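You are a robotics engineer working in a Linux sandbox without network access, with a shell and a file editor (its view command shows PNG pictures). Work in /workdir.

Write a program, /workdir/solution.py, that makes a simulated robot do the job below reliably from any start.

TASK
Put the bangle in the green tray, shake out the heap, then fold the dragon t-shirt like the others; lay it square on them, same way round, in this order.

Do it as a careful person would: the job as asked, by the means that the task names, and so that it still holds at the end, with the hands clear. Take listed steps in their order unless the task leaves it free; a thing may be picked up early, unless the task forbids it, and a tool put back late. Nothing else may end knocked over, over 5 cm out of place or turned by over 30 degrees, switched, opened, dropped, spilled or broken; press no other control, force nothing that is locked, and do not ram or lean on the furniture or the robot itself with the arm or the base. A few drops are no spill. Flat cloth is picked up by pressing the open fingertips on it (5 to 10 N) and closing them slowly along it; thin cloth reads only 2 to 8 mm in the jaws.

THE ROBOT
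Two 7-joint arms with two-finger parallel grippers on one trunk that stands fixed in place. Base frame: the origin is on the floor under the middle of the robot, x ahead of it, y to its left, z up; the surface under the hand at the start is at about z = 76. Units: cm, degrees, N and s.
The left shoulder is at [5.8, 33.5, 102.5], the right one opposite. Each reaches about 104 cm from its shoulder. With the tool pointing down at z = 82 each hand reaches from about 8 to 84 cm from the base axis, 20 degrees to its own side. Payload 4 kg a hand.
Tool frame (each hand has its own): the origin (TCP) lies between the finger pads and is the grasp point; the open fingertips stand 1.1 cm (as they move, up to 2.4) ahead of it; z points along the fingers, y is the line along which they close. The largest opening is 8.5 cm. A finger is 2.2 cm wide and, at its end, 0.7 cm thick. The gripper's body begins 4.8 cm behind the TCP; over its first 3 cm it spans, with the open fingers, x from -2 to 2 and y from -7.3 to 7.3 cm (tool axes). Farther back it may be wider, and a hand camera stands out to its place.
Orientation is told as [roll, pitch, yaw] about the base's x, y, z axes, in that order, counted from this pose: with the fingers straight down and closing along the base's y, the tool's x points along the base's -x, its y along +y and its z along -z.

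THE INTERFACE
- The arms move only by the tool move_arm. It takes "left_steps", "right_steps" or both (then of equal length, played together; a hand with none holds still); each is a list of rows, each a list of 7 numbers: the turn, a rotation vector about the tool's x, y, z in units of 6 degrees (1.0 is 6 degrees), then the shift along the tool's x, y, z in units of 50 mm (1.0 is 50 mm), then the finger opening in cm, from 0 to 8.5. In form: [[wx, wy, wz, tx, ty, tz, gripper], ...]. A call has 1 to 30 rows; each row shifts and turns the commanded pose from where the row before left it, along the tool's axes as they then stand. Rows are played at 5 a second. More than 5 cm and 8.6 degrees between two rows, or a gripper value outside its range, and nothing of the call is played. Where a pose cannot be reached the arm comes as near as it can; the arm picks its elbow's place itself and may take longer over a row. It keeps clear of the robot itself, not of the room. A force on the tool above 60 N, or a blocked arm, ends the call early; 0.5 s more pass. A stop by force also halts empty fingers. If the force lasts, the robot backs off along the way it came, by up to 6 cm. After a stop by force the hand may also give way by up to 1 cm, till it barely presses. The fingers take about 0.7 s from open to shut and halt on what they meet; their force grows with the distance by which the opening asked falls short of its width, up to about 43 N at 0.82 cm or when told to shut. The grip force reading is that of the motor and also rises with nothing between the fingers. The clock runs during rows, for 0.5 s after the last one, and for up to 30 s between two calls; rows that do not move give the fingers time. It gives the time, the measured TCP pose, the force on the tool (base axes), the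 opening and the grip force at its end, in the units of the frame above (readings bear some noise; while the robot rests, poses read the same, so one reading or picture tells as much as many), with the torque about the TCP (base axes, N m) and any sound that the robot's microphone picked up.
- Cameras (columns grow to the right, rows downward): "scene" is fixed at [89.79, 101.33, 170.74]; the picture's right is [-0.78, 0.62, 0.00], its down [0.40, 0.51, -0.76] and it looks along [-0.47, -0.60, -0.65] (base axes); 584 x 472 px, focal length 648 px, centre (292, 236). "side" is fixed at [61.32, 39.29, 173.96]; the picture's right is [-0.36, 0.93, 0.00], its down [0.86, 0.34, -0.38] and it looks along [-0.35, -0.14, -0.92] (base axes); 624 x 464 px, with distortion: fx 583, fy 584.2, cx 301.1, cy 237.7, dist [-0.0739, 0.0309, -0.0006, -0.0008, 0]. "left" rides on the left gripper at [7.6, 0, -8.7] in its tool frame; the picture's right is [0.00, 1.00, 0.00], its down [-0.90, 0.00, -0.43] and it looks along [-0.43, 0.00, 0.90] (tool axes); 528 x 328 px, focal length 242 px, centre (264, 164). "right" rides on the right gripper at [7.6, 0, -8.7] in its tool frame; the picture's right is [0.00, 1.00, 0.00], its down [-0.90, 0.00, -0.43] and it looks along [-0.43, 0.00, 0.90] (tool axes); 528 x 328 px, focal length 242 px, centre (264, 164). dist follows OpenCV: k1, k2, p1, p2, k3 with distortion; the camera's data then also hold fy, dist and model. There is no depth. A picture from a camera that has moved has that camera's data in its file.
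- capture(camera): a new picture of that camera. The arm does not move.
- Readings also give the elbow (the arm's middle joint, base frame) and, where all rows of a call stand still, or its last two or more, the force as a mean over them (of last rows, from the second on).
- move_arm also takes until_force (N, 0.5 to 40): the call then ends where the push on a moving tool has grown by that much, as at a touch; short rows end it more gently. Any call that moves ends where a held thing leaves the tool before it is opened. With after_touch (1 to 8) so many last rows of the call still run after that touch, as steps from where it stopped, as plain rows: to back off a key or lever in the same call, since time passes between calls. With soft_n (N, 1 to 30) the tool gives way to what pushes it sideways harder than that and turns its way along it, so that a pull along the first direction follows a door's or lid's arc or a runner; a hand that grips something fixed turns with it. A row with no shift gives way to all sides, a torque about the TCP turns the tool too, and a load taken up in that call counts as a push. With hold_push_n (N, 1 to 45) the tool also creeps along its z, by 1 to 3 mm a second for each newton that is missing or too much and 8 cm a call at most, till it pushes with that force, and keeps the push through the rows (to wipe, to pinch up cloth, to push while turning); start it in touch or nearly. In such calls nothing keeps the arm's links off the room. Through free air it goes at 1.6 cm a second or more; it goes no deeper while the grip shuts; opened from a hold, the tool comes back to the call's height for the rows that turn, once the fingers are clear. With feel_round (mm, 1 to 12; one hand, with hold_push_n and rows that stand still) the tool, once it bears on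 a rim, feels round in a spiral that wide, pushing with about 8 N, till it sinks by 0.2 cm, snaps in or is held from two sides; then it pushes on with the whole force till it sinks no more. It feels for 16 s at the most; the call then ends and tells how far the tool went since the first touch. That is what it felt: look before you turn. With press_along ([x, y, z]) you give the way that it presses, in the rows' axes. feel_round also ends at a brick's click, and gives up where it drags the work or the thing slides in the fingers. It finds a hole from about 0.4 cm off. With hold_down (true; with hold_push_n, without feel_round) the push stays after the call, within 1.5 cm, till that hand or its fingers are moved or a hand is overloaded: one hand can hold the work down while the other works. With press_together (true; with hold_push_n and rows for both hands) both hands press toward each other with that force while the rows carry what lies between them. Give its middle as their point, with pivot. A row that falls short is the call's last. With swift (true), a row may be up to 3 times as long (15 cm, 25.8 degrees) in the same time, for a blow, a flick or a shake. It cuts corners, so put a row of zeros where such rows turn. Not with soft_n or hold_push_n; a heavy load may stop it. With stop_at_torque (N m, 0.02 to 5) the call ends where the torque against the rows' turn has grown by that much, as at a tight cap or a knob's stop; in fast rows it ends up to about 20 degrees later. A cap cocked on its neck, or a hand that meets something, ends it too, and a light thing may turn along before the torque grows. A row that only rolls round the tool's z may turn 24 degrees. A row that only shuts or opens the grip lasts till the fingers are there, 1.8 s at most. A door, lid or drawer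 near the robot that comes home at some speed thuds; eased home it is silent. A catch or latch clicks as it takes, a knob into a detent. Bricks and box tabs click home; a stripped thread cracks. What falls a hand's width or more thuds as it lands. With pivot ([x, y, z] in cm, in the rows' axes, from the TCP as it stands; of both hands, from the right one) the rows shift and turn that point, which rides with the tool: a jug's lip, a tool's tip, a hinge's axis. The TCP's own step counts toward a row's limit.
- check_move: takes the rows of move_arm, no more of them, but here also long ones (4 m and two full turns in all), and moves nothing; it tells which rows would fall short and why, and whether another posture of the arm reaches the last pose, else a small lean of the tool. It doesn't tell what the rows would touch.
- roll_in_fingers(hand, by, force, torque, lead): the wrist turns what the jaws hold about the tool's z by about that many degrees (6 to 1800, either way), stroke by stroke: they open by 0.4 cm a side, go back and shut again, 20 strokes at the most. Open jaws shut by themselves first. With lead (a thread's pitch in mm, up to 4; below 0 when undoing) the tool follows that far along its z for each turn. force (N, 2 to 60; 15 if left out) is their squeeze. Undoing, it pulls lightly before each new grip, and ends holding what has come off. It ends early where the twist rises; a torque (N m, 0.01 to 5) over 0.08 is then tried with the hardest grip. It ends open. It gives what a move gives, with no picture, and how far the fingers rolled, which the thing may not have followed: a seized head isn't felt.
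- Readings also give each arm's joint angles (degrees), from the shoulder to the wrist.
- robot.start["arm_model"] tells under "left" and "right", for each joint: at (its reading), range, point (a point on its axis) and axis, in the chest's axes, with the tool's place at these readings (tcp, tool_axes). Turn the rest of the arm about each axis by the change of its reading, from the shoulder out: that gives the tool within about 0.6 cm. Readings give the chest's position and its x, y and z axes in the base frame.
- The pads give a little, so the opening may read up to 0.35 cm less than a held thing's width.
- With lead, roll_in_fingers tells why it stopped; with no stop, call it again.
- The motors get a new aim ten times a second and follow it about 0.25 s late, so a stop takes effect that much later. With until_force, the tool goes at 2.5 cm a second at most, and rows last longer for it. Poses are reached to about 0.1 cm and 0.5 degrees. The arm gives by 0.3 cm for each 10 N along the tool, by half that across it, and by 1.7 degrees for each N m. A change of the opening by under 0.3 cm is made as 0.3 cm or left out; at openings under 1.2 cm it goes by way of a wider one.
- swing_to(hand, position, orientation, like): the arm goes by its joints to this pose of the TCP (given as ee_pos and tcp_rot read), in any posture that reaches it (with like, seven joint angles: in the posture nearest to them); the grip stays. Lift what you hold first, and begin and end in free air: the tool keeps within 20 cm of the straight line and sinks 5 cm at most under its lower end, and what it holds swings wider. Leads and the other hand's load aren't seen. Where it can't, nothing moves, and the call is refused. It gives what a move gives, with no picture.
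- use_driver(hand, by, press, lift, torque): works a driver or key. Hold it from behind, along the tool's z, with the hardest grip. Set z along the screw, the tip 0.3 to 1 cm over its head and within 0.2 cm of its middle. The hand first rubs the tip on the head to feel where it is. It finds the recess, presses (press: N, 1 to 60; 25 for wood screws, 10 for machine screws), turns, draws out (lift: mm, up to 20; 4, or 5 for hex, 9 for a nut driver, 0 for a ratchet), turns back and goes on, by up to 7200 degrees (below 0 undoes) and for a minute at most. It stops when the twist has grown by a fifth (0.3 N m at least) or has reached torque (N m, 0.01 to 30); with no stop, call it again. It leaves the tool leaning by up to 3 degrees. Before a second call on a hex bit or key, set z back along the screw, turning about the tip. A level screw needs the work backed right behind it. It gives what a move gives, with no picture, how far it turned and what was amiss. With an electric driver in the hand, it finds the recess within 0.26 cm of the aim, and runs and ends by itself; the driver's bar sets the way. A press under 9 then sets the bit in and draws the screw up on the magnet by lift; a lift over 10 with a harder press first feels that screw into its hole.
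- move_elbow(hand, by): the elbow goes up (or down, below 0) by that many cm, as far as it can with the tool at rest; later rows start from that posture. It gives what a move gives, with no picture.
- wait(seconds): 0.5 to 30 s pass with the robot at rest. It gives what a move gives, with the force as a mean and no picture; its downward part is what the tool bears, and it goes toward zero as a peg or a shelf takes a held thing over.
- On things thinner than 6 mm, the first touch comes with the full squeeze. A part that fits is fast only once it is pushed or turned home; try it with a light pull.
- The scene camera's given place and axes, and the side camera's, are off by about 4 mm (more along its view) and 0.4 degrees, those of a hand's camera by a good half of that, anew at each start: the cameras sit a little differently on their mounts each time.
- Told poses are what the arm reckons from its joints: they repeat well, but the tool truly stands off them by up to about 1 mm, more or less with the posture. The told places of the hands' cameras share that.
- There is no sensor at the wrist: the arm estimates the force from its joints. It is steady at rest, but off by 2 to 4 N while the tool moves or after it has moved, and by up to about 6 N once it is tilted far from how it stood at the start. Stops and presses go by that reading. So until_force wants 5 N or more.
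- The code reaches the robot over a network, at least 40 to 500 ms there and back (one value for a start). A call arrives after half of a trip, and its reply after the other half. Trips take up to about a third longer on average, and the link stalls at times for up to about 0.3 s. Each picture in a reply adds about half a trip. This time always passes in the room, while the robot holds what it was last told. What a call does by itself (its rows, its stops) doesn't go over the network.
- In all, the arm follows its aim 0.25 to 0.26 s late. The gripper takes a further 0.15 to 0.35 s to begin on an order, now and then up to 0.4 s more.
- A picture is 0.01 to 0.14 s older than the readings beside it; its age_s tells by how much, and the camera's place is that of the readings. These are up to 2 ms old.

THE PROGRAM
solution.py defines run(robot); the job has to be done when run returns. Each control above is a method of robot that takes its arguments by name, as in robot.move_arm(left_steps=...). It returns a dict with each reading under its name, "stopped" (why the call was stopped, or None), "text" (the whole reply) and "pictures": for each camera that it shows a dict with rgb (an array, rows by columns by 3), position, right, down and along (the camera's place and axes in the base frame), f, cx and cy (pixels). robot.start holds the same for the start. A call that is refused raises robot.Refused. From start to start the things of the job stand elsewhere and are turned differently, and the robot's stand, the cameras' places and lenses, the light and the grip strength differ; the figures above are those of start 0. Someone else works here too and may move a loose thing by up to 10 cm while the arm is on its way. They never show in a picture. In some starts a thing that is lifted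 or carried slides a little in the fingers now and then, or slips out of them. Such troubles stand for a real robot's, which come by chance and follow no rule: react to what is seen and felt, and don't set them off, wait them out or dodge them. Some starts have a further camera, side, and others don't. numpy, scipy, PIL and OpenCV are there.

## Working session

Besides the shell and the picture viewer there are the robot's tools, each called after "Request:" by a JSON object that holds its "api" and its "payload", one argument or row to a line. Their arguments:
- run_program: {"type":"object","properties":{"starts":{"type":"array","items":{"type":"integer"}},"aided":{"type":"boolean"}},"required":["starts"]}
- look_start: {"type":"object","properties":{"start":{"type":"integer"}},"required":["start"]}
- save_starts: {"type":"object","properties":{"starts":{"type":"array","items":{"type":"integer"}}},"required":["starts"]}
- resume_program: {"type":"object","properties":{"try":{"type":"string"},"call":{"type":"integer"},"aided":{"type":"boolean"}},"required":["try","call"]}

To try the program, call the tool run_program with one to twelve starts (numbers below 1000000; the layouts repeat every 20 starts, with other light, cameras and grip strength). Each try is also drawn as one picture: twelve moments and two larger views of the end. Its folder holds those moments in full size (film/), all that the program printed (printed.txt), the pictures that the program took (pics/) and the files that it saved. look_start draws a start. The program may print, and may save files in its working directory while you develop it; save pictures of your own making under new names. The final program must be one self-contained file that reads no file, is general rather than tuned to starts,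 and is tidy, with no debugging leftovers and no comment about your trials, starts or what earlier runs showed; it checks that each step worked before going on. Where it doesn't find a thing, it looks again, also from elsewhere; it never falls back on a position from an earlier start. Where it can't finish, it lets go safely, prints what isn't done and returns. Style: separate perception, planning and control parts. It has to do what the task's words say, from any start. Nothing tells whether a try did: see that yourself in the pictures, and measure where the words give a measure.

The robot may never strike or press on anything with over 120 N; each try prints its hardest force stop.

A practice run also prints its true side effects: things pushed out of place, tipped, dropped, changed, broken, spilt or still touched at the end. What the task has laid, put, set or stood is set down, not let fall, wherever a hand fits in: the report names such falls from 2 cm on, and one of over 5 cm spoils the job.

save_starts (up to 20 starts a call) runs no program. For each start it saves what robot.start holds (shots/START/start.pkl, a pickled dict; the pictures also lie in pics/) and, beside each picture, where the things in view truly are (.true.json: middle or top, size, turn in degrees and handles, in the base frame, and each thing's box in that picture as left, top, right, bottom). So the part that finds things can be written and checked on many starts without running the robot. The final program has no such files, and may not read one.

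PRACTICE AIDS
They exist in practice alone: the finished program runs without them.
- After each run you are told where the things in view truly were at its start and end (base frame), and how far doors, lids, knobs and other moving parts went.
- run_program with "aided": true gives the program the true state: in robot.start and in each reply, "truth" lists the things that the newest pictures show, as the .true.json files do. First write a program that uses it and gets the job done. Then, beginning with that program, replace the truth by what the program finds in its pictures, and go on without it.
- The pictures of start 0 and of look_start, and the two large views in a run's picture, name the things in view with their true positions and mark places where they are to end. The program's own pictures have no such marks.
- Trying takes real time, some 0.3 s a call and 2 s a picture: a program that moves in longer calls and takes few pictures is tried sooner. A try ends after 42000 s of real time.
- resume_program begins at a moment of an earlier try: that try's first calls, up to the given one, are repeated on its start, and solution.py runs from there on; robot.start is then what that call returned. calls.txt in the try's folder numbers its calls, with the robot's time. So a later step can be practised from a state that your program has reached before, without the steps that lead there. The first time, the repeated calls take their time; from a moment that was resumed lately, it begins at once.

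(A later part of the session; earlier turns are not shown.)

View /workdir/tmp/m.png

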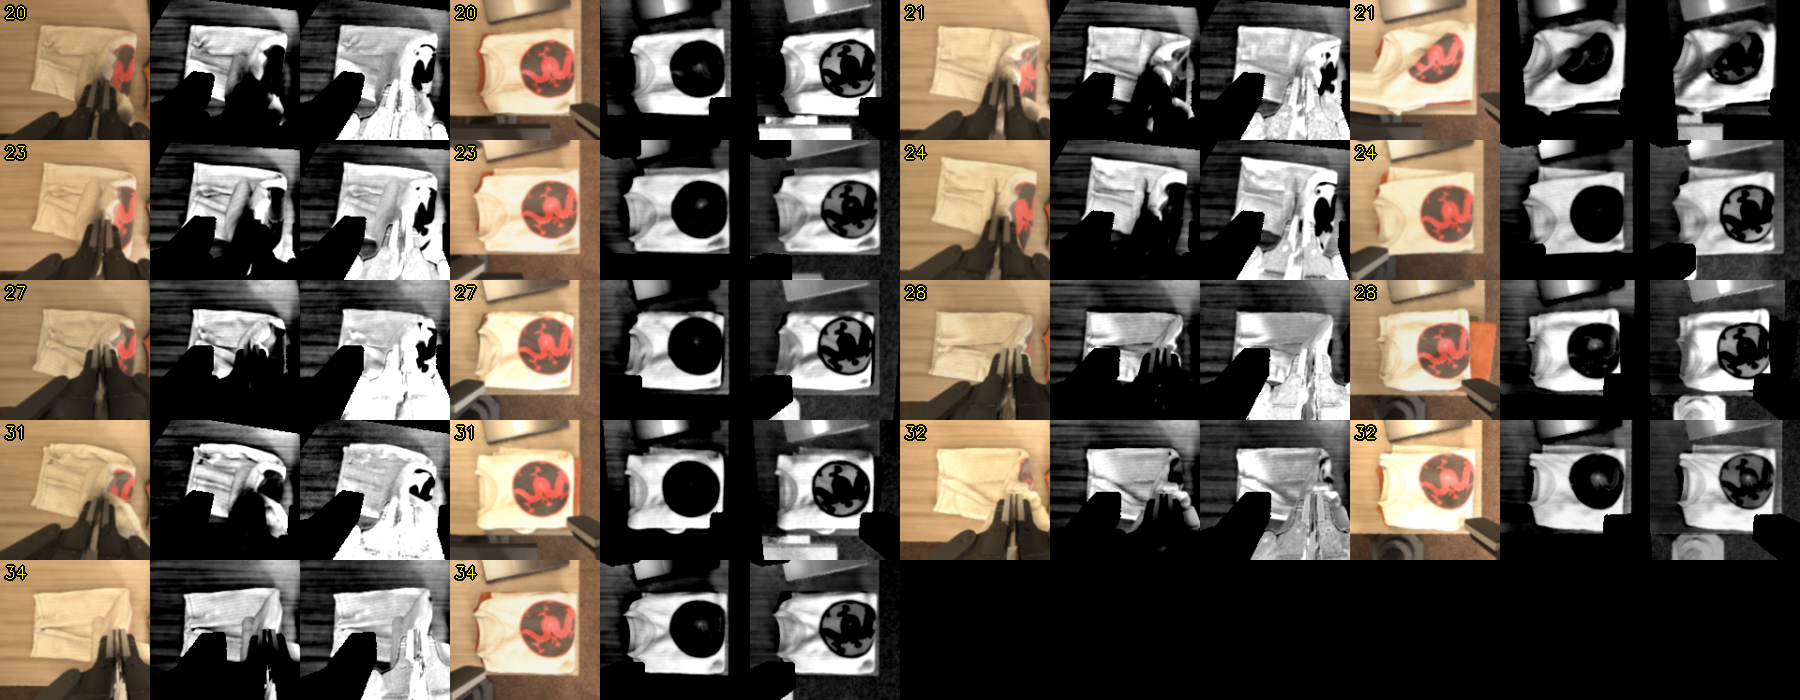

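```bash
cd /workdir && wc -l src/*.py dev/hooks.py && cat src/p0_head.py src/p1_perception.py
```

```text
   44 src/p0_head.py
  437 src/p1_perception.py
  364 src/p2_planning.py
  176 src/p3_control.py
  342 src/p4_job.py
   58 dev/hooks.py
 1421 total
"""Bangle into the tray; shake out the heap; fold the t-shirt and lay it on the pile.

Lengths are in cm and angles in degrees, in the base frame. A place on the shirt is
(u, v): u runs across it from its middle line, v from the hem toward the collar.
"""
import re
from contextlib import suppress
from dataclasses import dataclass

import cv2
import numpy as np
from scipy import ndimage, optimize, stats
from scipy.spatial import KDTree
from scipy.spatial.transform import Rotation, Slerp

HANDS = ("left", "right")
TABLE = 76.0
BANGLE_RADIUS = 3.35
PILE_TOP, PILE_BULGE = TABLE + 4.0, (1.8, 0.5)

HALF_SHIRT = np.array([(24, 0), (24, 41), (29.5, 40), (36, 52), (20, 62), (8.3, 66.7), (4, 65.2)])
OUTLINE = np.vstack([HALF_SHIRT, HALF_SHIRT[::-1] * [-1, 1]])
SHIRT_LENGTH = HALF_SHIRT[:, 1].max()
PRINT_PLACE, PRINT_RADIUS = np.array([0, 42.0]), 10.3


class GiveUp(Exception):
    """A step cannot be finished."""


def norm(vector):
    return np.linalg.norm(vector, axis=-1)


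def unit(angle):
    return np.array([np.cos(np.radians(angle)), np.sin(np.radians(angle))])


def bearing(vector):
    return np.degrees(np.arctan2(vector[1], vector[0]))


def wrap(angle, period=360):
    return (angle + period / 2) % period - period / 2


# ---------------------------------------------------------------- perception

CELL = 1 / 3
ORIGIN = np.array([12.0, -78.0])
GRID = ORIGIN + CELL * np.moveaxis(np.indices((300, 504)), 0, -1)
OPEN_FINGER = np.array([(84, 190), (126, 190), (166, 243), (265, 272), (265, 330), (118, 330), (106, 294), (80, 232)])


def cells(points):
    """Map places as OpenCV points."""
    return np.round((np.asarray(points)[..., :2] - ORIGIN)[..., ::-1] / CELL).astype(np.int32)


def area(mask):
    return mask.sum() * CELL ** 2


def blur(image, sigma):
    return cv2.GaussianBlur(image.astype(np.float32), (0, 0), sigma / CELL)


def depth(mask):
    """How far each cell lies inside the mask."""
    return CELL * cv2.distanceTransform(mask.astype(np.uint8), cv2.DIST_L2, 5)


def grown(mask, by):
    return depth(~mask) <= by if by > 0 else depth(mask) > -by


def opened(mask, radius):
    return grown(grown(mask, -radius), radius)


def closed(mask, radius):
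    return ndimage.binary_fill_holes(grown(grown(mask, radius), -radius) | mask)


def patches(mask, least):
    """The connected parts of a mask from a given area on, largest first."""
    labels, _ = ndimage.label(mask)
    sizes = np.bincount(labels.ravel()) * CELL ** 2
    return [labels == k for k in np.argsort(-sizes) if k and sizes[k] >= least]


def filled(*polygons):
    mask = np.zeros(GRID.shape[:2], np.uint8)
    for polygon in polygons:
        cv2.fillPoly(mask, [cells(polygon)], 1)
    return mask > 0


def hull(mask):
    return cv2.convexHull(GRID[mask].astype(np.float32))[:, 0].astype(float)


def lookup(image, points):
    index = np.moveaxis((np.asarray(points)[..., :2] - ORIGIN) / CELL, -1, 0)
    values = ndimage.map_coordinates(image, index.reshape(2, -1), order=1, mode="nearest")
    return values.reshape(index.shape[1:])


class TopView:
    """A picture of an open hand's camera, redrawn as a map of log colours at one height."""

    def __init__(self, picture, height=TABLE + 0.3):
        self.height, self.camera = height, np.array(picture["position"])
        rays = np.dstack([GRID, np.full(GRID.shape[:2], height)]) - self.camera
        ahead = np.maximum(rays @ picture["along"], 1e-3)
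        pixel = [(picture[centre] + picture["f"] * (rays @ picture[axis]) / ahead).astype(np.float32)
                 for centre, axis in (("cx", "right"), ("cy", "down"))]
        free = np.ones(picture["rgb"].shape[:2], np.uint8)
        for side in (1, -1):
            cv2.fillPoly(free, [(OPEN_FINGER * [side, 1] + [picture["cx"], 0]).astype(np.int32)], 0)
        self.seen = grown(cv2.remap(free, *pixel, cv2.INTER_NEAREST) > 0, -0.7)
        rgb = cv2.remap(np.ascontiguousarray(picture["rgb"]), *pixel, cv2.INTER_LINEAR, borderMode=cv2.BORDER_REPLICATE)
        self.colour = np.log(blur(rgb, 0.25) + 8)
        self.light = self.colour.mean(-1)
        redness = self.colour[..., 0] - self.colour[..., 1]
        wood = self.seen & (self.light > np.median(self.light[self.seen])) & (np.abs(redness - 0.2) < 0.2)
        self.redness = redness - np.median(redness[wood]) if wood.any() else redness - 0.2

    def dark(self):
        return self.seen & (self.light < np.median(self.light[self.seen]) - 0.75)

    def coloured(self):
        return self.seen & (np.abs(self.redness) > 0.25)

    def things(self):
        slope = np.hypot(*np.gradient(blur(self.colour[..., 2], 0.5), CELL))
        return (slope > 0.13) & grown(self.seen, -0.7) | self.dark() | self.coloured()


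def find_bangle(picture):
    """The middle of the orange ring, or None."""
    view = TopView(picture, TABLE + 1.1)
    for patch in patches(opened(closed(view.seen & (view.redness > 0.18), 0.7), 1), 20):
        middle, radius = cv2.minEnclosingCircle(GRID[patch].astype(np.float32))
        round_ = 2.8 < radius < 5.5 and area(patch) > 0.7 * np.pi * radius ** 2
        if round_ and lookup(view.redness, middle) < 0.18:
            return GRID[patch].mean(0)
    return None


def find_held_bangle(picture, tip):
    """The middle of the bangle whose wall is between the fingertips, or None."""
    circle = BANGLE_RADIUS * unit(np.arange(0, 360, 10)).T
    match = np.max([lookup(1.0 * (TopView(picture, tip[2] + up).redness > 0.18), tip[:2] + circle[:, None] + circle).mean(1)
                    for up in (1, 3)], 0)
    return tip[:2] + circle[match.argmax()] if match.max() > 0.35 else None


def find_tray(picture):
    """Corners of the green tray's rim, or None unless all of it shows."""
    view = TopView(picture, TABLE + 2)
    for patch in patches(closed(view.seen & (view.redness < -0.23), 2.5), 40):
        box = cv2.minAreaRect(GRID[patch].astype(np.float32))
        if 9 < min(box[1]) and max(box[1]) < 20 and view.redness[patch].min() < -0.33 and view.seen[grown(patch, 0.5)].all():
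            return cv2.boxPoints(box).astype(float)
    return None


def follow_tray(picture, corners):
    """The tray's corners anew, from a near picture that may show only a part of it or none."""
    view = TopView(picture, TABLE + 2)
    green = view.seen & (view.redness < -0.25)
    wood = view.seen & (np.abs(view.redness) < 0.1) & (view.light > np.median(view.light[view.seen]) - 0.3)
    middle = corners.mean(0)
    body = GRID[filled(corners)][::5] - middle
    places = GRID[norm(GRID - middle) < 12]
    match = lookup(1.0 * green - wood, places[:, None] + body).mean(1) - 0.01 * norm(places - middle)
    return corners - middle + places[match.argmax()] if match.max() > 0.25 and norm(view.camera[:2] - middle) < 14 else corners


@dataclass
class Stack:
    """A folded garment: its middle, the bearing of its collar end and its size."""
    middle: np.ndarray
    heading: float
    length: float
    width: float

    def place(self, along, across):
        """The point that far from the folded end, and to the left of the middle line."""
        return self.middle + (along - self.length / 2) * unit(self.heading) + across * unit(self.heading + 90)

    def locate(self, points):
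        return (points[..., :2] - self.place(0, 0)) @ np.transpose([unit(self.heading), unit(self.heading + 90)])

    def corners(self):
        return np.array([self.place(a * self.length, b * self.width / 2) for a, b in ((0, 1), (0, -1), (1, -1), (1, 1))])


def box_round(mask, heading):
    """The rectangle round a mask, along its straight edges and nearest to a heading."""
    slope = np.gradient(blur(mask, 1))
    normals = slope[0] + 1j * slope[1]
    heading += wrap(np.angle((normals ** 4).sum(), deg=True) / 4 - heading, 90)
    axes = np.array([unit(heading), unit(heading + 90)])
    low, high = np.percentile(GRID[mask] @ axes.T, (0.1, 99.9), axis=0)
    return Stack((low + high) / 2 @ axes, heading, *(high - low + CELL))


def skyline(mask, origin, heading):
    """For each cm to the left of a line, how far ahead along it a mask reaches."""
    offsets = GRID[mask] - origin
    lefts = np.round(offsets @ unit(heading + 90)).astype(int)
    steps = np.unique(lefts)
    return steps, ndimage.maximum(offsets @ unit(heading), lefts - steps[0], steps - steps[0]) + CELL / 2


def find_neck(mask, origin, heading):
    """The middle of the neck, near a line along the shirt."""
    lefts, reach = (values[2:-2] for values in skyline(mask, origin, heading))
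    fits = []
    for middle in np.arange(-6, 6.1, 0.25):
        near = np.abs(lefts - middle) < 18
        rest = reach[near] - np.interp(np.abs(lefts[near] - middle), *HALF_SHIRT[:2:-1].T)
        fits.append((np.abs(rest - np.median(rest)).mean(), middle, np.median(rest) + SHIRT_LENGTH))
    _, left, ahead = min(fits)
    return origin + left * unit(heading + 90) + ahead * unit(heading)


def straight_edge(mask, origin, outward, half):
    """The ends, right one first, of the mask's edge that lies ahead of a point, and how far it bulges at most."""
    lefts, reach = skyline(mask, origin, outward)
    near = np.abs(lefts) <= half
    line = stats.theilslopes(reach[near], lefts[near], method="joint")[:2]
    ends = [origin + left * unit(outward + 90) + np.polyval(line, left) * unit(outward) for left in (-half, half)]
    return np.array(ends), (reach - np.polyval(line, lefts))[near].max()


def find_pile(picture, near):
    """The pile of coloured garments that lies nearest to a place, or None; its collar is told by the seams."""
    view = TopView(picture, PILE_TOP - 0.5)
    least = 0.2
    for _ in range(2):
        found = patches(opened(closed(view.seen & (view.redness > least), 0.4), 1.5), 400)
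        if not found:
            return None
        mask = min(found, key=lambda patch: norm(GRID[patch].mean(0) - near))
        least = 0.6 * np.median(view.redness[mask])
    seams = (blur(view.light, 1) - view.light)[grown(mask, -2.5)]
    collar = np.median(GRID[grown(mask, -2.5)][seams > np.percentile(seams, 98)], 0)
    top = box_round(mask, bearing(collar - GRID[mask].mean(0)))
    return Stack(top.middle, top.heading, top.length + PILE_BULGE[0], top.width + PILE_BULGE[1])


def patched(colour, known):
    """A colour map in which the unknown cells are filled in from the known ones."""
    small = cv2.resize(np.dstack([colour, np.ones(known.shape)]) * known[..., None], None, fx=1 / 6, fy=1 / 6,
                       interpolation=cv2.INTER_AREA)
    spread = sum(weight * cv2.GaussianBlur(small, (0, 0), sigma) for weight, sigma in ((1, 1.5), (0.02, 4), (1e-4, 16)))
    guess = cv2.resize(spread[..., :3] / (spread[..., 3:] + 1e-15), known.shape[::-1])
    return np.where(known[..., None], colour, guess)


@dataclass
class Sight:
    """Masks of the shirt, of its print and of all that a camera saw."""
    cloth: np.ndarray
    ink: np.ndarray
    seen: np.ndarray

    def inside(self, point, by=1.3):
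        """The nearest point that lies well on the cloth."""
        points = GRID[grown(self.cloth, -by)]
        return points[norm(points - point).argmin()]

    def end(self, heading):
        """A point just inside the cloth's farthest end in a direction."""
        points = GRID[self.cloth]
        return self.inside(points[(points @ unit(heading)).argmax()])

    def tips(self):
        """Points just inside the corners of the cloth's outline, the farthest from its middle first."""
        corners = cv2.approxPolyDP(hull(self.cloth).astype(np.float32), 3, True)[:, 0]
        return [self.inside(corner) for corner in corners[np.argsort(-norm(corners - GRID[self.cloth].mean(0)))]]

    def box(self, heading):
        return box_round(opened(self.cloth, 2), heading)


class Backdrop:
    """How the table looks from one place without the shirt, which lies within `hidden` in this view."""

    def __init__(self, view, edge, hidden):
        self.view = view
        on_top = GRID[..., 0] > edge + 1.7
        self.taken = closed(view.things() & on_top, 1) & ~hidden
        self.fixed = grown(self.taken, 1) | (GRID[..., 0] < edge)
        self.wood = view.seen & on_top & ~self.fixed & ~hidden
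        self.bare = patched(view.colour, self.wood)
        glare = np.maximum(blur(self.bare[..., 2], 2) - np.median(self.bare[self.wood, 2]), 0)
        self.weight = np.exp(-10 * glare) / (20 ** 2 + norm(GRID - view.camera[:2]) ** 2) ** 2

    def votes(self, picture):
        """Weighted votes of a later picture from the same place: seen, pale cloth, dark, and dark red."""
        view = TopView(picture, self.view.height)
        both = view.seen & self.view.seen
        change = view.colour - self.view.colour
        counts, bins = np.histogram(change[both & self.wood][:, 2], 100, (-1, 1))
        gain = np.median(change[both & self.wood & (np.abs(change[..., 2] - bins[counts.argmax()] - 0.01) < 0.04)], 0)
        same = self.fixed & (np.abs(change - gain).max(-1) < 0.25)
        red, green, blue = np.moveaxis(view.colour - gain - self.bare, -1, 0)
        pale = np.clip(blue / 0.4, -0.2, 1.2) * 0.4 + np.clip((blue - red) / 0.2, -0.5, 1.2) * 0.3 \
            + np.clip((green - red) / 0.1, -0.5, 1.2) * 0.3
        dark = ~same & (green < -0.2)
        return both * self.weight * np.array([both, pale * (~same & (green > -0.5)), dark, dark & (red - green > 0.2)])


def find_shirt(backdrops, pictures, without_ink):
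    """Masks of the shirt and of its print; the print is not looked for in `without_ink`."""
    votes = sum(backdrop.votes(picture) for backdrop, picture in zip(backdrops, pictures))
    pale, dark, red = votes[1:] / (votes[0] + 1e-20)
    cloth = opened(pale > 0.36, 0.6)
    ink = (dark > 0.5) & grown(opened((red > 0.5) & ~without_ink, 0.3), 4) & grown(cloth, PRINT_RADIUS + 1) & ~without_ink
    found = patches(closed(cloth | ink, 1.5), 100)
    if not found:
        raise GiveUp("the shirt is not to be seen")
    return Sight(found[0], ink & found[0], votes[0] > 0)


def find_on_pile(backdrop, picture):
    """The folded shirt on the pile, whose own colour must not pass for the print."""
    pale = find_shirt([backdrop], [picture], backdrop.view.seen)
    return find_shirt([backdrop], [picture], ~filled(hull(pale.cloth)))


class Table:
    """What is where on the table at the start."""

    def __init__(self, pictures):
        views = [TopView(picture) for picture in pictures]
        self.edge = self.near_edge(views)
        self.top = (GRID[..., 0] > self.edge) & closed(np.any([view.seen for view in views], 0), 3)
        self.heap = self.find_heap(views)
        self.backdrops = [Backdrop(view, self.edge, grown(self.heap, 5)) for view in views]
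        things = np.any([backdrop.taken for backdrop in self.backdrops], 0)
        bulky = opened(closed(np.any([view.dark() for view in views], 0) & things, 1), 4)
        for patch in patches(bulky, 250):
            things |= closed(things & grown(patch, 18), 7)
        things = opened(closed(things, 0.5), 1.2)
        self.taken = things & np.any(patches(things, 20), 0)

    @staticmethod
    def near_edge(views):
        light = np.ma.concatenate([np.ma.array(np.diff(blur(view.light, 0.4), axis=0), mask=~view.seen[:-1])
                                   for view in views], 1)
        step = np.ma.median(light, 1).filled(0)[:int(40 / CELL)]
        return ORIGIN[0] + CELL * (np.flatnonzero(step > 0.6 * step.max())[-1] - 0.5)

    def find_heap(self, views):
        things = np.any([view.things() for view in views], 0) & (GRID[..., 0] > self.edge + 1.7)
        coloured = np.any([view.coloured() for view in views], 0)
        bright = np.any([view.seen & (view.light > np.median(view.light[view.seen])) for view in views], 0)
        rumpled = closed(things & ~grown(opened(closed(coloured, 0.5), 3), 3), 2)
        found = [patch for patch in patches(opened(rumpled, 3), 200) if bright[patch].mean() > 0.35]
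        if not found:
            raise GiveUp("no heap is to be seen")
        return filled(hull(min(found, key=lambda patch: norm(GRID[patch].mean(0)))))

    def shirt(self, pictures):
        """The shirt, from pictures taken where the first ones were."""
        return find_shirt(self.backdrops, pictures, grown(self.taken, 1) | ~self.top)


def cut(polygon, normal, offset):
    """The part of a polygon on the inner side of a line."""
    beyond = polygon @ normal - offset
    following = np.roll(polygon, -1, 0)
    crosses = beyond * np.roll(beyond, -1) < 0
    share = beyond / np.where(crosses, beyond - np.roll(beyond, -1), 1)
    points = np.stack([polygon, polygon + share[:, None] * (following - polygon)], 1)
    return points[np.stack([beyond <= 0, crosses], 1)]


def mirrored(points, normal, offset):
    return points - 2 * (points @ normal - offset)[..., None] * normal


@dataclass
class Shirt:
    """A flat shirt with one straight fold: what lies beyond `crease` in the direction `flap` is turned over.

    `hem` is the middle of the hem, `heading` the bearing of the collar; u runs to the left of it."""
    hem: np.ndarray
    heading: float
    flap: float = 0.0
    crease: float = 99.0
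    misfit: float = 0.0
    face_up: bool = False

    def place(self, points):
        return self.hem + np.asarray(points) @ np.array([unit(self.heading + 90), unit(self.heading)])

    def beyond(self, point):
        return np.asarray(point) @ unit(self.flap) - self.crease

    def parts(self, polygon=OUTLINE):
        """Where the main part of a shape on the shirt lies, and where its turned part."""
        normal = unit(self.flap)
        turned = mirrored(cut(polygon, -normal, -self.crease), normal, self.crease)
        return self.place(cut(polygon, normal, self.crease)), self.place(turned)

    def print_parts(self):
        return self.parts(PRINT_PLACE + PRINT_RADIUS * unit(np.arange(0, 360, 20)).T)


class ShirtFit:
    """Fits the outline of a once folded shirt to what is seen."""
    MIDDLE = np.array([0, 33.0])

    def __init__(self, sight):
        self.sight, self.places = sight, GRID[1::3, 1::3].copy()
        self.cloth, self.ink, self.seen = (cv2.resize(mask.astype(np.float32), None, fx=CELL, fy=CELL, interpolation=cv2.INTER_AREA)
                                           for mask in (sight.cloth, sight.ink, sight.seen))

    def shirt(self, values):
        x, y, heading, flap, crease = values
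        shirt = Shirt(np.zeros(2), heading, flap, crease + self.MIDDLE @ unit(flap))
        shirt.hem = np.array([x, y]) - shirt.place(self.MIDDLE)
        return shirt

    def drawn(self, polygons):
        image = np.zeros(self.sight.cloth.shape, np.uint8)
        for polygon in filter(len, polygons):
            cv2.fillPoly(image, [cells(polygon)], 255)
        return cv2.resize(image, self.cloth.shape[::-1], interpolation=cv2.INTER_AREA) * np.float32(1 / 255)

    def misfit(self, values):
        shirt = self.shirt(values)
        surplus = (self.drawn(shirt.parts()) - self.cloth) * self.seen
        inward = shirt.crease - (self.places - shirt.hem) @ unit(shirt.heading + 90 - shirt.flap)
        wrong = (np.abs(surplus) * np.where((surplus > 0) & (inward < 10), 0.4, 1)).sum()
        if self.ink.any():
            wrong += 2 * (self.ink * (1 - self.drawn(shirt.print_parts()))).sum()
        return wrong / self.cloth.sum()

    def guesses(self):
        """Each way to fold the shirt, laid with its crease along each long side of the cloth."""
        corners = cv2.approxPolyDP(hull(self.sight.cloth).astype(np.float32), 2, True)[:, 0]
        sides = np.roll(corners, -1, 0) - corners
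        outward = [bearing(side) - 90 for side in sides[np.argsort(-norm(sides))[:3]]]
        middle, stage = GRID[self.sight.cloth].mean(0), GRID.mean((0, 1))
        for flap in range(0, 360, 10):
            for crease in (0, 4, 8, 12, 16, 21, 26, 36):
                moments = cv2.moments(self.drawn(self.shirt([*stage, 0, flap, crease]).parts()))
                offset = ORIGIN + CELL + np.array([moments["m01"], moments["m10"]]) / moments["m00"] - stage
                for side in outward:
                    heading = side - 90 + flap
                    yield np.array([*(middle - norm(offset) * unit(bearing(offset) + heading)), heading, flap, crease])

    def refined(self, guess):
        simplex = guess + np.vstack([np.zeros(5), np.diag([2, 2, 5, 7, 2])])
        return optimize.minimize(self.misfit, guess, method="Nelder-Mead",
                                 options={"initial_simplex": simplex, "xatol": 0.2, "fatol": 1e-3, "maxfev": 250})

    def shows_front(self, shirt):
        """Whether the main part lies face up, by where the print shows."""
        main, turned = (self.drawn([part]) for part in shirt.print_parts())
        covered = self.drawn(shirt.parts()[1:])
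        expected = [(False, 0 * main), (False, turned), (True, main), (True, main * (1 - covered))]
        return min(expected, key=lambda case: np.maximum(case[1] - self.ink, 6 * (self.ink - case[1])).sum())[0]

    def best(self):
        unlike = []
        for guess in sorted(self.guesses(), key=self.misfit):
            if len(unlike) < 14 and all(np.abs(wrap(guess[2:4] - other[2:4])).max() > 15 for other in unlike):
                unlike.append(guess)
        fits = [self.refined(guess) for guess in unlike]
        fit = self.refined(min(fits, key=lambda fit: fit.fun).x)
        shirt = self.shirt(fit.x)
        shirt.misfit, shirt.face_up = fit.fun, self.shows_front(shirt)
        return shirt
```

```bash
cd /workdir && cat src/p2_planning.py
```

```text
# ------------------------------------------------------------------ planning

SHOULDER = {"left": np.array([5.8, 33.5, 102.5]), "right": np.array([5.8, -33.5, 102.5])}
UPPER_ARM, FOREARM, WRIST_TO_TIP, TCP_TO_TIP = 42.1, 31.4, 33.4, 2.4
ARM_CLEARANCE, LOWEST_WRIST = 17.0, TABLE + 16
FINGERS_DOWN = Rotation.from_matrix(np.diag([1.0, -1.0, -1.0]))
CAMERA_FROM_TIP, CAMERA_SLANT = np.array([7.6, 0, -11.1]), 25.5

HEM_HOLD, SHOULDER_HOLD, SLEEVE_HOLD = np.array([23, 2.0]), np.array([26, 56.5]), np.array([33.5, 51])
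CORNER_INSET, FOLD_INSET, COLLAR_INSET = 2.8, 2.3, np.array([2.0, 3.8])
FOLD_TAKES, TAPER, FLARE = 0.0, 1.2, 0.2
STROKE = 5.0
COLLAR_UNROLLS, HEM_TRAILS, LET_GO = 2.0, 21.5, 2.4


@dataclass
class Pose:
    """Where the shut fingertips are, the bearing of the camera's side and where the fingers lean to.

    With no yaw the hand keeps the one it has; with no lean it leans no more than its reach needs."""
    point: np.ndarray
    yaw: float = None
    lean: np.ndarray = None

    def moved(self, by=(0, 0), up=0.0):
        return Pose(self.point + [*by, up], self.yaw, self.lean)


def over(place, height, yaw=None):
    return Pose(np.array([*place, TABLE + height]), yaw)


def attitude(yaw, lean):
    lean = np.asarray(lean, float)
    tilt = Rotation.from_rotvec(np.stack([lean[..., 1], -lean[..., 0], 0 * lean[..., 0]], -1), degrees=True)
    return tilt * Rotation.from_rotvec(np.multiply.outer(yaw, [0, 0, 1]), degrees=True) * FINGERS_DOWN


def viewpoint(x, y, z, yaw=0):
    """The pose that has the hand's camera look straight down from a point."""
    lean = CAMERA_SLANT * unit(yaw)
    return Pose(np.array([x, y, z]) - attitude(yaw, lean).apply(CAMERA_FROM_TIP), yaw, lean)


def pile_lookout(place):
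    """The right hand's viewpoint over a place, turned so that the wrist is neither too near its shoulder nor too far."""
    poses = [viewpoint(*(place - 6 * unit(yaw)), 134, yaw) for yaw in (90, -90)]
    return min(poses, key=lambda pose: abs(norm(place - 23 * unit(pose.yaw) - SHOULDER["right"][:2]) - 46))


def arm_joints(hand, points, leans):
    """Elbow and wrist, with the elbow up, and the way the fingers point."""
    tilt = np.radians(norm(leans))[..., None]
    fingers = np.concatenate([np.sinc(tilt / np.pi) * np.radians(leans), -np.cos(tilt)], -1)
    wrist = points - WRIST_TO_TIP * fingers
    line = wrist - SHOULDER[hand]
    length = norm(line)[..., None]
    line = line / length
    up = np.insert(-0.4 * outward(hand, points), 2, 1, axis=-1)
    up = up - line * (line * up).sum(-1, keepdims=True)
    along = np.minimum((length ** 2 + UPPER_ARM ** 2 - FOREARM ** 2) / (2 * length), UPPER_ARM)
    elbow = SHOULDER[hand] + along * line + np.sqrt(UPPER_ARM ** 2 - along ** 2) * up / (norm(up)[..., None] + 1e-9)
    return elbow, wrist, fingers


def least_tilt(hand, points, toward, leans=np.zeros(2), avoid=None):
    """The least further tilt in a direction with which each point is reached, and whether it is.

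    `avoid` are points of the other arm."""
    tilts = np.arange(121.0)
    points, leans = points[..., None, :], leans[..., None, :] + tilts[:, None] * toward[..., None, :]
    elbow, wrist, fingers = arm_joints(hand, points, leans)
    stretch = norm(wrist - SHOULDER[hand])
    fine = (stretch < 71.8) & (((wrist - elbow) * fingers).sum(-1) > FOREARM * np.cos(np.radians(105)))
    if avoid is not None:
        fine &= KDTree(avoid).query(arm_points(hand, points, leans))[0].min(-1) > ARM_CLEARANCE + 3
    return tilts[np.where(fine.any(-1), fine.argmax(-1), stretch.argmin(-1))], fine.any(-1)


def within_reach(hand, points, leans):
    """The leans, with as much more outward tilt as the points need."""
    away = outward(hand, points)
    return leans + away * least_tilt(hand, points, away, leans)[0][..., None]


def arm_points(hand, points, leans):
    elbow, wrist, fingers = arm_joints(hand, points, leans)
    shoulder = SHOULDER[hand] - [1.5, 0, 0] + 0 * wrist
    chain = [shoulder - [0, 0, 25], shoulder, elbow, wrist, wrist + (WRIST_TO_TIP - 9) * fingers]
    return np.concatenate([np.linspace(a, b, 7, axis=-2) for a, b in zip(chain, chain[1:])], -2)


def outward(hand, points):
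    away = (points - SHOULDER[hand])[..., :2]
    return away / norm(away)[..., None]


def eased(values, reach):
    """A smooth curve that lies nowhere under the values."""
    return ndimage.uniform_filter1d(ndimage.maximum_filter1d(values, 2 * reach + 1), 2 * reach + 1, mode="nearest")


def trace(hand, poses):
    """Points, yaws and leans in small steps through some poses."""
    knots = np.arange(len(poses))
    steps = np.linspace(0, knots[-1], 16 * knots[-1] + 1)

    def between(values):
        return np.stack([np.interp(steps, knots, column) for column in np.transpose(values)], -1)

    points = between([pose.point for pose in poses])
    yaws = np.interp(steps, *zip(*[(k, pose.yaw) for k, pose in enumerate(poses) if pose.yaw is not None]))
    leans = within_reach(hand, points, np.zeros(2))
    leans += between([(0, 0) if pose.lean is None else pose.lean - lean for pose, lean in zip(poses, leans[::16])])
    return points, yaws, within_reach(hand, points, leans)


def keep_apart(traces):
    """Where the arms would meet, the hand nearer to the robot leans more, so that its arm passes below."""
    inner, outer = sorted(HANDS, key=lambda hand: traces[hand][0][:, 0].mean())
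    points, _, leans = traces[inner]
    away, more = outward(inner, points), np.arange(0, 76, 3.0)
    ducked = points[:, None], leans[:, None] + more[:, None] * away[:, None]
    other = arm_points(outer, traces[outer][0], traces[outer][2])
    gaps = norm(arm_points(inner, *ducked)[:, :, :, None] - other[:, None, None]).min((2, 3))
    too_low = arm_joints(inner, *ducked)[1][..., 2] < LOWEST_WRIST
    needed = more[np.where(too_low, 0, np.minimum(gaps, ARM_CLEARANCE)).argmax(1)]
    ramp = np.minimum(1, np.arange(len(points)) / 6)
    leans += away * (needed + (eased(needed, 3) - needed) * ramp[::-1])[:, None] * ramp[:, None]


def sag(rotations, opening):
    """Outer points of the gripper, from the place of the shut fingertips, in base axes."""
    short = 5.7 - np.sqrt(5.7 ** 2 - (opening / 2 - 0.63) ** 2)
    boxes = [(1.1, opening / 2 + 0.6, -short), (2, 6.4 + 0.1 * opening, -7.2), (4.6, 4.6, -14)]
    points = [(a * x, b * y, z) for x, y, z in boxes for a in (1, -1) for b in (1, -1)] + [(10, 4, -10), (10, -4, -10)]
    return np.array(points) @ np.swapaxes(rotations.as_matrix(), -1, -2)


def grip_pose(hand, place, yaw, turn=0.0, height=0.0, avoid=None):
    """A pose with both fingertips on a place, as near to a yaw as the reach allows; None if it is too far.

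    `turn` is how far the hand is to turn afterwards."""
    point = np.array([*place, TABLE + height])
    radial = bearing(outward(hand, point))
    yaws = radial + wrap(yaw - radial, 5) + np.arange(-110, 111, 5.0)
    tilts, fine = least_tilt(hand, point + [[[0, 0, 0]], [[0, 0, 7]]], unit(yaws).T, avoid=avoid)
    tilts, fine = tilts.max(0), fine.all(0)
    cost = tilts + 0.8 * np.abs(wrap(yaws - yaw, 180)) + 0.01 * np.abs(yaws + turn / 2 - radial) + 999 * ~fine \
        + 3 * np.maximum(np.abs(yaws + turn - radial) - 125, 0)
    best = cost.argmin()
    return Pose(point, yaws[best], tilts[best] * unit(yaws[best])) if fine[best] and tilts[best] < 66 else None


def grip_pair(places, yaws, turns=(0, 0), height=0.0):
    """Grips for both hands, the nearer one leaning so that its arm passes below the other; or None."""
    grips, avoid = {}, None
    for hand, place, yaw, turn in sorted(zip(HANDS, places, yaws, turns), key=lambda hold: -hold[1][0]):
        grips[hand] = grip_pose(hand, place, yaw, turn, height, avoid)
        if grips[hand] is None:
            return None
        avoid = arm_points(hand, grips[hand].point, grips[hand].lean)
    return grips


def bangle_grip(bangle, tray):
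    """A place on the bangle's wall that is clear of the tray's rim, and the yaw that straddles the wall there."""
    def merit(side):
        from_rim = abs(cv2.pointPolygonTest(tray.astype(np.float32), tuple(bangle + BANGLE_RADIUS * unit(side)), True))
        return min(from_rim, 5) - 0.01 * abs(wrap(side - 90, 180))

    side = max(range(0, 360, 10), key=merit)
    return bangle + BANGLE_RADIUS * unit(side), wrap(side - 90, 180)


def hanging_room(frame, lefts, wanted):
    """How far back in a frame the hands can be held up without coming over their shoulders."""
    def cramped(ahead):
        return any(norm(frame.place((left, ahead)) - SHOULDER[hand][:2]) < 25 for hand, left in zip(HANDS, lefts))

    return next((ahead + 1 for ahead in range(0, wanted, -1) if cramped(ahead)), wanted)


class Room:
    """Finds places on the table that are free and within reach."""

    def __init__(self, table, pile, tray):
        known = grown(filled(pile.corners(), tray), 0.5)
        taken = table.taken & ~grown(known, 4) | known
        free = table.top & ~taken & ~grown(opened(taken & (GRID[..., 0] > table.edge + 52), 5), 5)
        self.clearance = depth(free) - depth(~free)
        self.bare = depth(table.top & ~taken)
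        self.hindrance = np.maximum(blur(grown(taken, 3), 2), 0.2 * ~table.top)[::3, ::3].astype(np.float32)
        self.floor = TABLE + (PILE_TOP - TABLE) * taken

    def admits(self, grip):
        """Whether there is such a grip, with both open fingers on the free table."""
        return grip is not None and lookup(self.bare, grip.point[:2] + np.outer((-2.3, 0, 2.3), unit(grip.yaw + 90))).min() > 1.3

    def overlap(self, polygon):
        """For each origin, the area of a polygon round it that would lie on things or off the table."""
        kernel = cv2.fillPoly(np.zeros((181, 181), np.float32), [np.round(polygon[:, ::-1] + 90).astype(np.int32)], 1)
        return cv2.filter2D(self.hindrance, -1, kernel, borderType=cv2.BORDER_REPLICATE).ravel()

    def best_frame(self, headings, body, spots, pinched, reached, extra=lambda places, heading: 0, strictness=0.06):
        """The origin and heading that suit a polygon and some points best, all given as (left, ahead).

        `spots` have a margin to keep and a weight, `pinched` points a hand, `reached` ones a hand and a height."""
        origins, best = GRID[::3, ::3].reshape(-1, 2), (np.inf,)
        for heading in headings:
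            frame = Shirt(origins, heading)
            cost = extra(origins, heading) + strictness * self.overlap(Shirt(np.zeros(2), heading).place(body))
            for point, margin, weight in spots:
                room = lookup(self.clearance, frame.place(point))
                cost = cost + weight * (np.maximum(margin - room, 0) + 0.05 * np.maximum(margin + 3 - room, 0))
            for point, hand in pinched:
                far = norm(frame.place(point) - SHOULDER[hand][:2])
                cost = cost + 0.15 * np.maximum(far - 68, 0) + 3 * np.maximum(far - 92, 0)
            for point, hand, height in reached:
                places = frame.place(point)
                far = np.hypot(norm(places - SHOULDER[hand][:2]), TABLE + height - SHOULDER[hand][2])
                cost = cost + 0.05 * np.maximum(far - 85, 0) + 20 * np.maximum(far - 103, 0) + np.maximum(24 - places[:, 0], 0)
            best = min(best, (cost.min(), heading, tuple(origins[cost.argmin()])))
        return Shirt(np.array(best[2]), best[1])

    def for_line(self):
        """Where the left hand ends when it draws the shirt out into a line, and the way it goes."""
        body = [(7, 4), (18, -30), (18, -66), (6, -82), (-6, -82), (-18, -66), (-18, -30), (-7, 4)]
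        return self.best_frame(range(40, 111, 5), body, [((0, 0), 8, 3), ((0, -78), 6, 2)],
                               [((0, 0), "left"), ((0, -50), "left"), ((0, -70), "right")], [((0, -78), "left", 82)])

    def for_spread(self, span):
        """Where the middle of the held edge ends when the shirt is laid out by two far corners, and the way it goes."""
        body = [(span / 2, 2), (32, -20), (15, -46), (-15, -46), (-32, -20), (-span / 2, 2)]
        spots = [((side * left, ahead), margin, weight) for side in (1, -1)
                 for left, ahead, margin, weight in ((span / 2, 0, 8, 4), (12, -44, 3, 2))]
        return self.best_frame(range(-30, 31, 5), body, spots, [((span / 2, 0), "left"), ((-span / 2, 0), "right")],
                               [((span / 2, -52), "left", 52), ((-span / 2, -52), "right", 52)])

    def for_shirt(self, width):
        """Where the shirt is to lie for its folds."""
        near, collar = np.array([-1, 1]), np.array([width / 2, SHIRT_LENGTH]) - COLLAR_INSET
        holds = [(HEM_HOLD, "left"), (SHOULDER_HOLD, "right")]
        spots = [(HEM_HOLD * near, 5, 3), (SLEEVE_HOLD * near, 4, 0.4), (SHOULDER_HOLD * near, 5, 3),
                 (collar, 5, 3), (collar * near, 5, 3), (SHOULDER_HOLD, 6, 4), (HEM_HOLD, 5, 3)]
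        spots += [((u, 0), 3, 0.7) for u in (-32, -24, -16, -8)]
        pinched = holds + [(collar * near, "left"), (collar, "right")]
        reached = [(hold - [65, 0], hand, 64) for hold, hand in holds]
        return self.best_frame(range(-125, -69, 2), OUTLINE, spots, pinched, reached, strictness=0.15)

    def for_packet(self, strip, pile):
        """Where the long strip is best folded across, on its way to the pile."""
        half = pile.width / 2 - CORNER_INSET
        corners = [((half, 2), "left"), ((half, pile.length), "left"), ((-half, pile.length), "right"), ((-half, 2), "right")]

        def detour(origins, heading):
            aside = [np.abs((origins + 14 * unit(heading) - stack.middle) @ unit(stack.heading + 90)) for stack in (strip, pile)]
            return 0.004 * aside[0] ** 2 + 0.002 * aside[1] ** 2 + 0.05 * norm(origins - pile.middle) \
                + 0.003 * (wrap(heading - strip.heading - 180) ** 2 + wrap(heading - pile.heading) ** 2)

        frame = self.best_frame(range(60, 111, 2), [point for point, _ in corners], [(point, 7, 2) for point, _ in corners],
                                corners, [], detour)
        return Stack(frame.place((0, pile.length / 2)), frame.heading, pile.length, strip.width)


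def free_hold(shirt, sight, point):
    """Where a point of the shirt can be pinched without another part of it, or None."""
    beyond = shirt.beyond(point)
    place = shirt.place(mirrored(point, unit(shirt.flap), shirt.crease) if beyond > 0 else point)
    other = shirt.parts()[0 if beyond > 0 else 1].astype(np.float32)
    overlaps = len(other) > 2 and cv2.pointPolygonTest(other, tuple(place), True) > -1.5
    hold = sight.inside(place)
    return None if overlaps and abs(beyond) > 5 or norm(hold - place) > 8 else hold


def side_holds(shirt, sight, room):
    """Grips on the hem corner and the shoulder of one side, and how far the left hand is to untwist its corner; or None.

    The side by which the shirt comes to lie face down is preferred."""
    wearers_left = -1 if shirt.face_up else 1
    twist = 45 if area(sight.ink) > 0.8 * np.pi * PRINT_RADIUS ** 2 or lies_open(shirt) else 150 if sight.ink.any() else 120
    for side in (wearers_left, -wearers_left):
        places = [free_hold(shirt, sight, point * [side, 1]) for point in (HEM_HOLD, SHOULDER_HOLD)]
        if any(place is None for place in places):
            continue
        heading = bearing(places[1] - places[0])
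        turn = wrap(-100 - heading)
        grips = grip_pair(places, (heading, heading), (turn + twist, turn))
        if grips and all(map(room.admits, grips.values())) and abs(wrap(heading + 90)) < 85 and norm(places[1] - places[0]) > 25:
            return grips, twist
    return None


def lies_open(shirt):
    """Whether no more than a sleeve or an edge is turned over."""
    return shirt.beyond([(u, v) for u in (-19, 19) for v in (3, 60)]).max() < 0


def loose_ends(shirt, sight, attempt):
    """Places by which to hang the shirt up anew: its free hem corners, by turns, then its free sleeves."""
    side = (-1) ** (attempt // 2)
    places = [free_hold(shirt, sight, point * [u, 1]) for point in (HEM_HOLD, SLEEVE_HOLD) for u in (side, -side)]
    return [place for place in places if place is not None]


def side_fold(shirt, sight, room, side, crease):
    """Grips and routes that turn one side of the shirt in, over a line from hem to collar; or None."""
    heading = bearing(crease[1] - crease[0])
    inward = unit(heading - 90 * side)
    choices = {"left": np.linspace(HEM_HOLD, HEM_HOLD + [0, 15], 6),
               "right": np.linspace(SHOULDER_HOLD if side > 0 else SLEEVE_HOLD, (21, 60), 11)}
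    grips, routes = {}, {}
    for hand in HANDS:
        places = (sight.inside(shirt.place(point * [side, 1])) for point in choices[hand])
        grips[hand] = next(filter(room.admits, (grip_pose(hand, place, heading) for place in places)), None)
        if grips[hand] is None:
            return None
        radius = (crease[0] - grips[hand].point[:2]) @ inward - FOLD_TAKES
        routes[hand] = [grips[hand].moved(inward * radius * (1 - np.cos(angle)), LET_GO + 0.5 * radius * np.sin(angle))
                        for angle in np.radians((30, 60, 90, 120, 150, 180))]
    return grips, routes


def far_crease(shirt, sight, width):
    """Where the first crease belongs: half a width from the neck, and a little nearer to the middle at the hem."""
    neck = find_neck(sight.cloth, shirt.hem, shirt.heading)
    return np.array([shirt.place((width / 2 - TAPER, 0)), neck + (width / 2 + FLARE) * unit(shirt.heading + 90)])


def ready_to_fold(shirt, sight, room, width, attempt):
    """Whether the shirt lies open, face down and within reach; less is asked after many attempts."""
    return shirt.misfit < 0.065 + 0.002 * attempt and not shirt.face_up and lies_open(shirt) and abs(wrap(shirt.heading + 100)) < 35 \
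        and side_fold(shirt, sight, room, 1, far_crease(shirt, sight, width)) is not None


def near_crease(first, sight, width):
    """Where the second crease belongs, by how far the first one came to lie off its line; None if that is too far."""
    away = bearing(first[1] - first[0]) + 90
    ends, bulge = straight_edge(sight.cloth, first.mean(0), away, 27)
    errors = (ends[::-1] - first) @ unit(away)
    if bulge > 3 or abs(errors[0]) > 5 or abs(errors[1]) > 3.5:
        return None
    widths = width + np.array([-2 * TAPER, 2 * FLARE]) + np.clip(errors[1], -0.5, 0.5)
    return first + np.outer(errors - widths, unit(away))


def nearest_to_fold(pile):
    """How near to the pile's folded end the left hand gets."""
    for along in np.arange(FOLD_INSET, 9, 0.5):
        point = np.array([*pile.place(along, pile.width / 2 - CORNER_INSET), PILE_TOP + 1])
        if least_tilt("left", point, outward("left", point))[1]:
            break
    return along


def flaws(packet, sight, pile):
    """By how many cm a folded shirt is off: in its width, in its edges, and in the place of its print."""
    sides = [skyline(opened(sight.cloth, 1), packet.middle, packet.heading + turn)[1] for turn in (90, 180, 270)]
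    ink = packet.locate(GRID[sight.ink]) if area(sight.ink) > 100 else np.zeros((1, 2))
    low, high = np.percentile(ink, (0.3, 99.7), axis=0)
    return {"width": packet.width - pile.width, "edges": max(side.max() - np.median(side) for side in sides),
            "length": high[0] + SHIRT_LENGTH - PRINT_PLACE[1] - PRINT_RADIUS - pile.length, "middle": (low[1] + high[1]) / 2}
```

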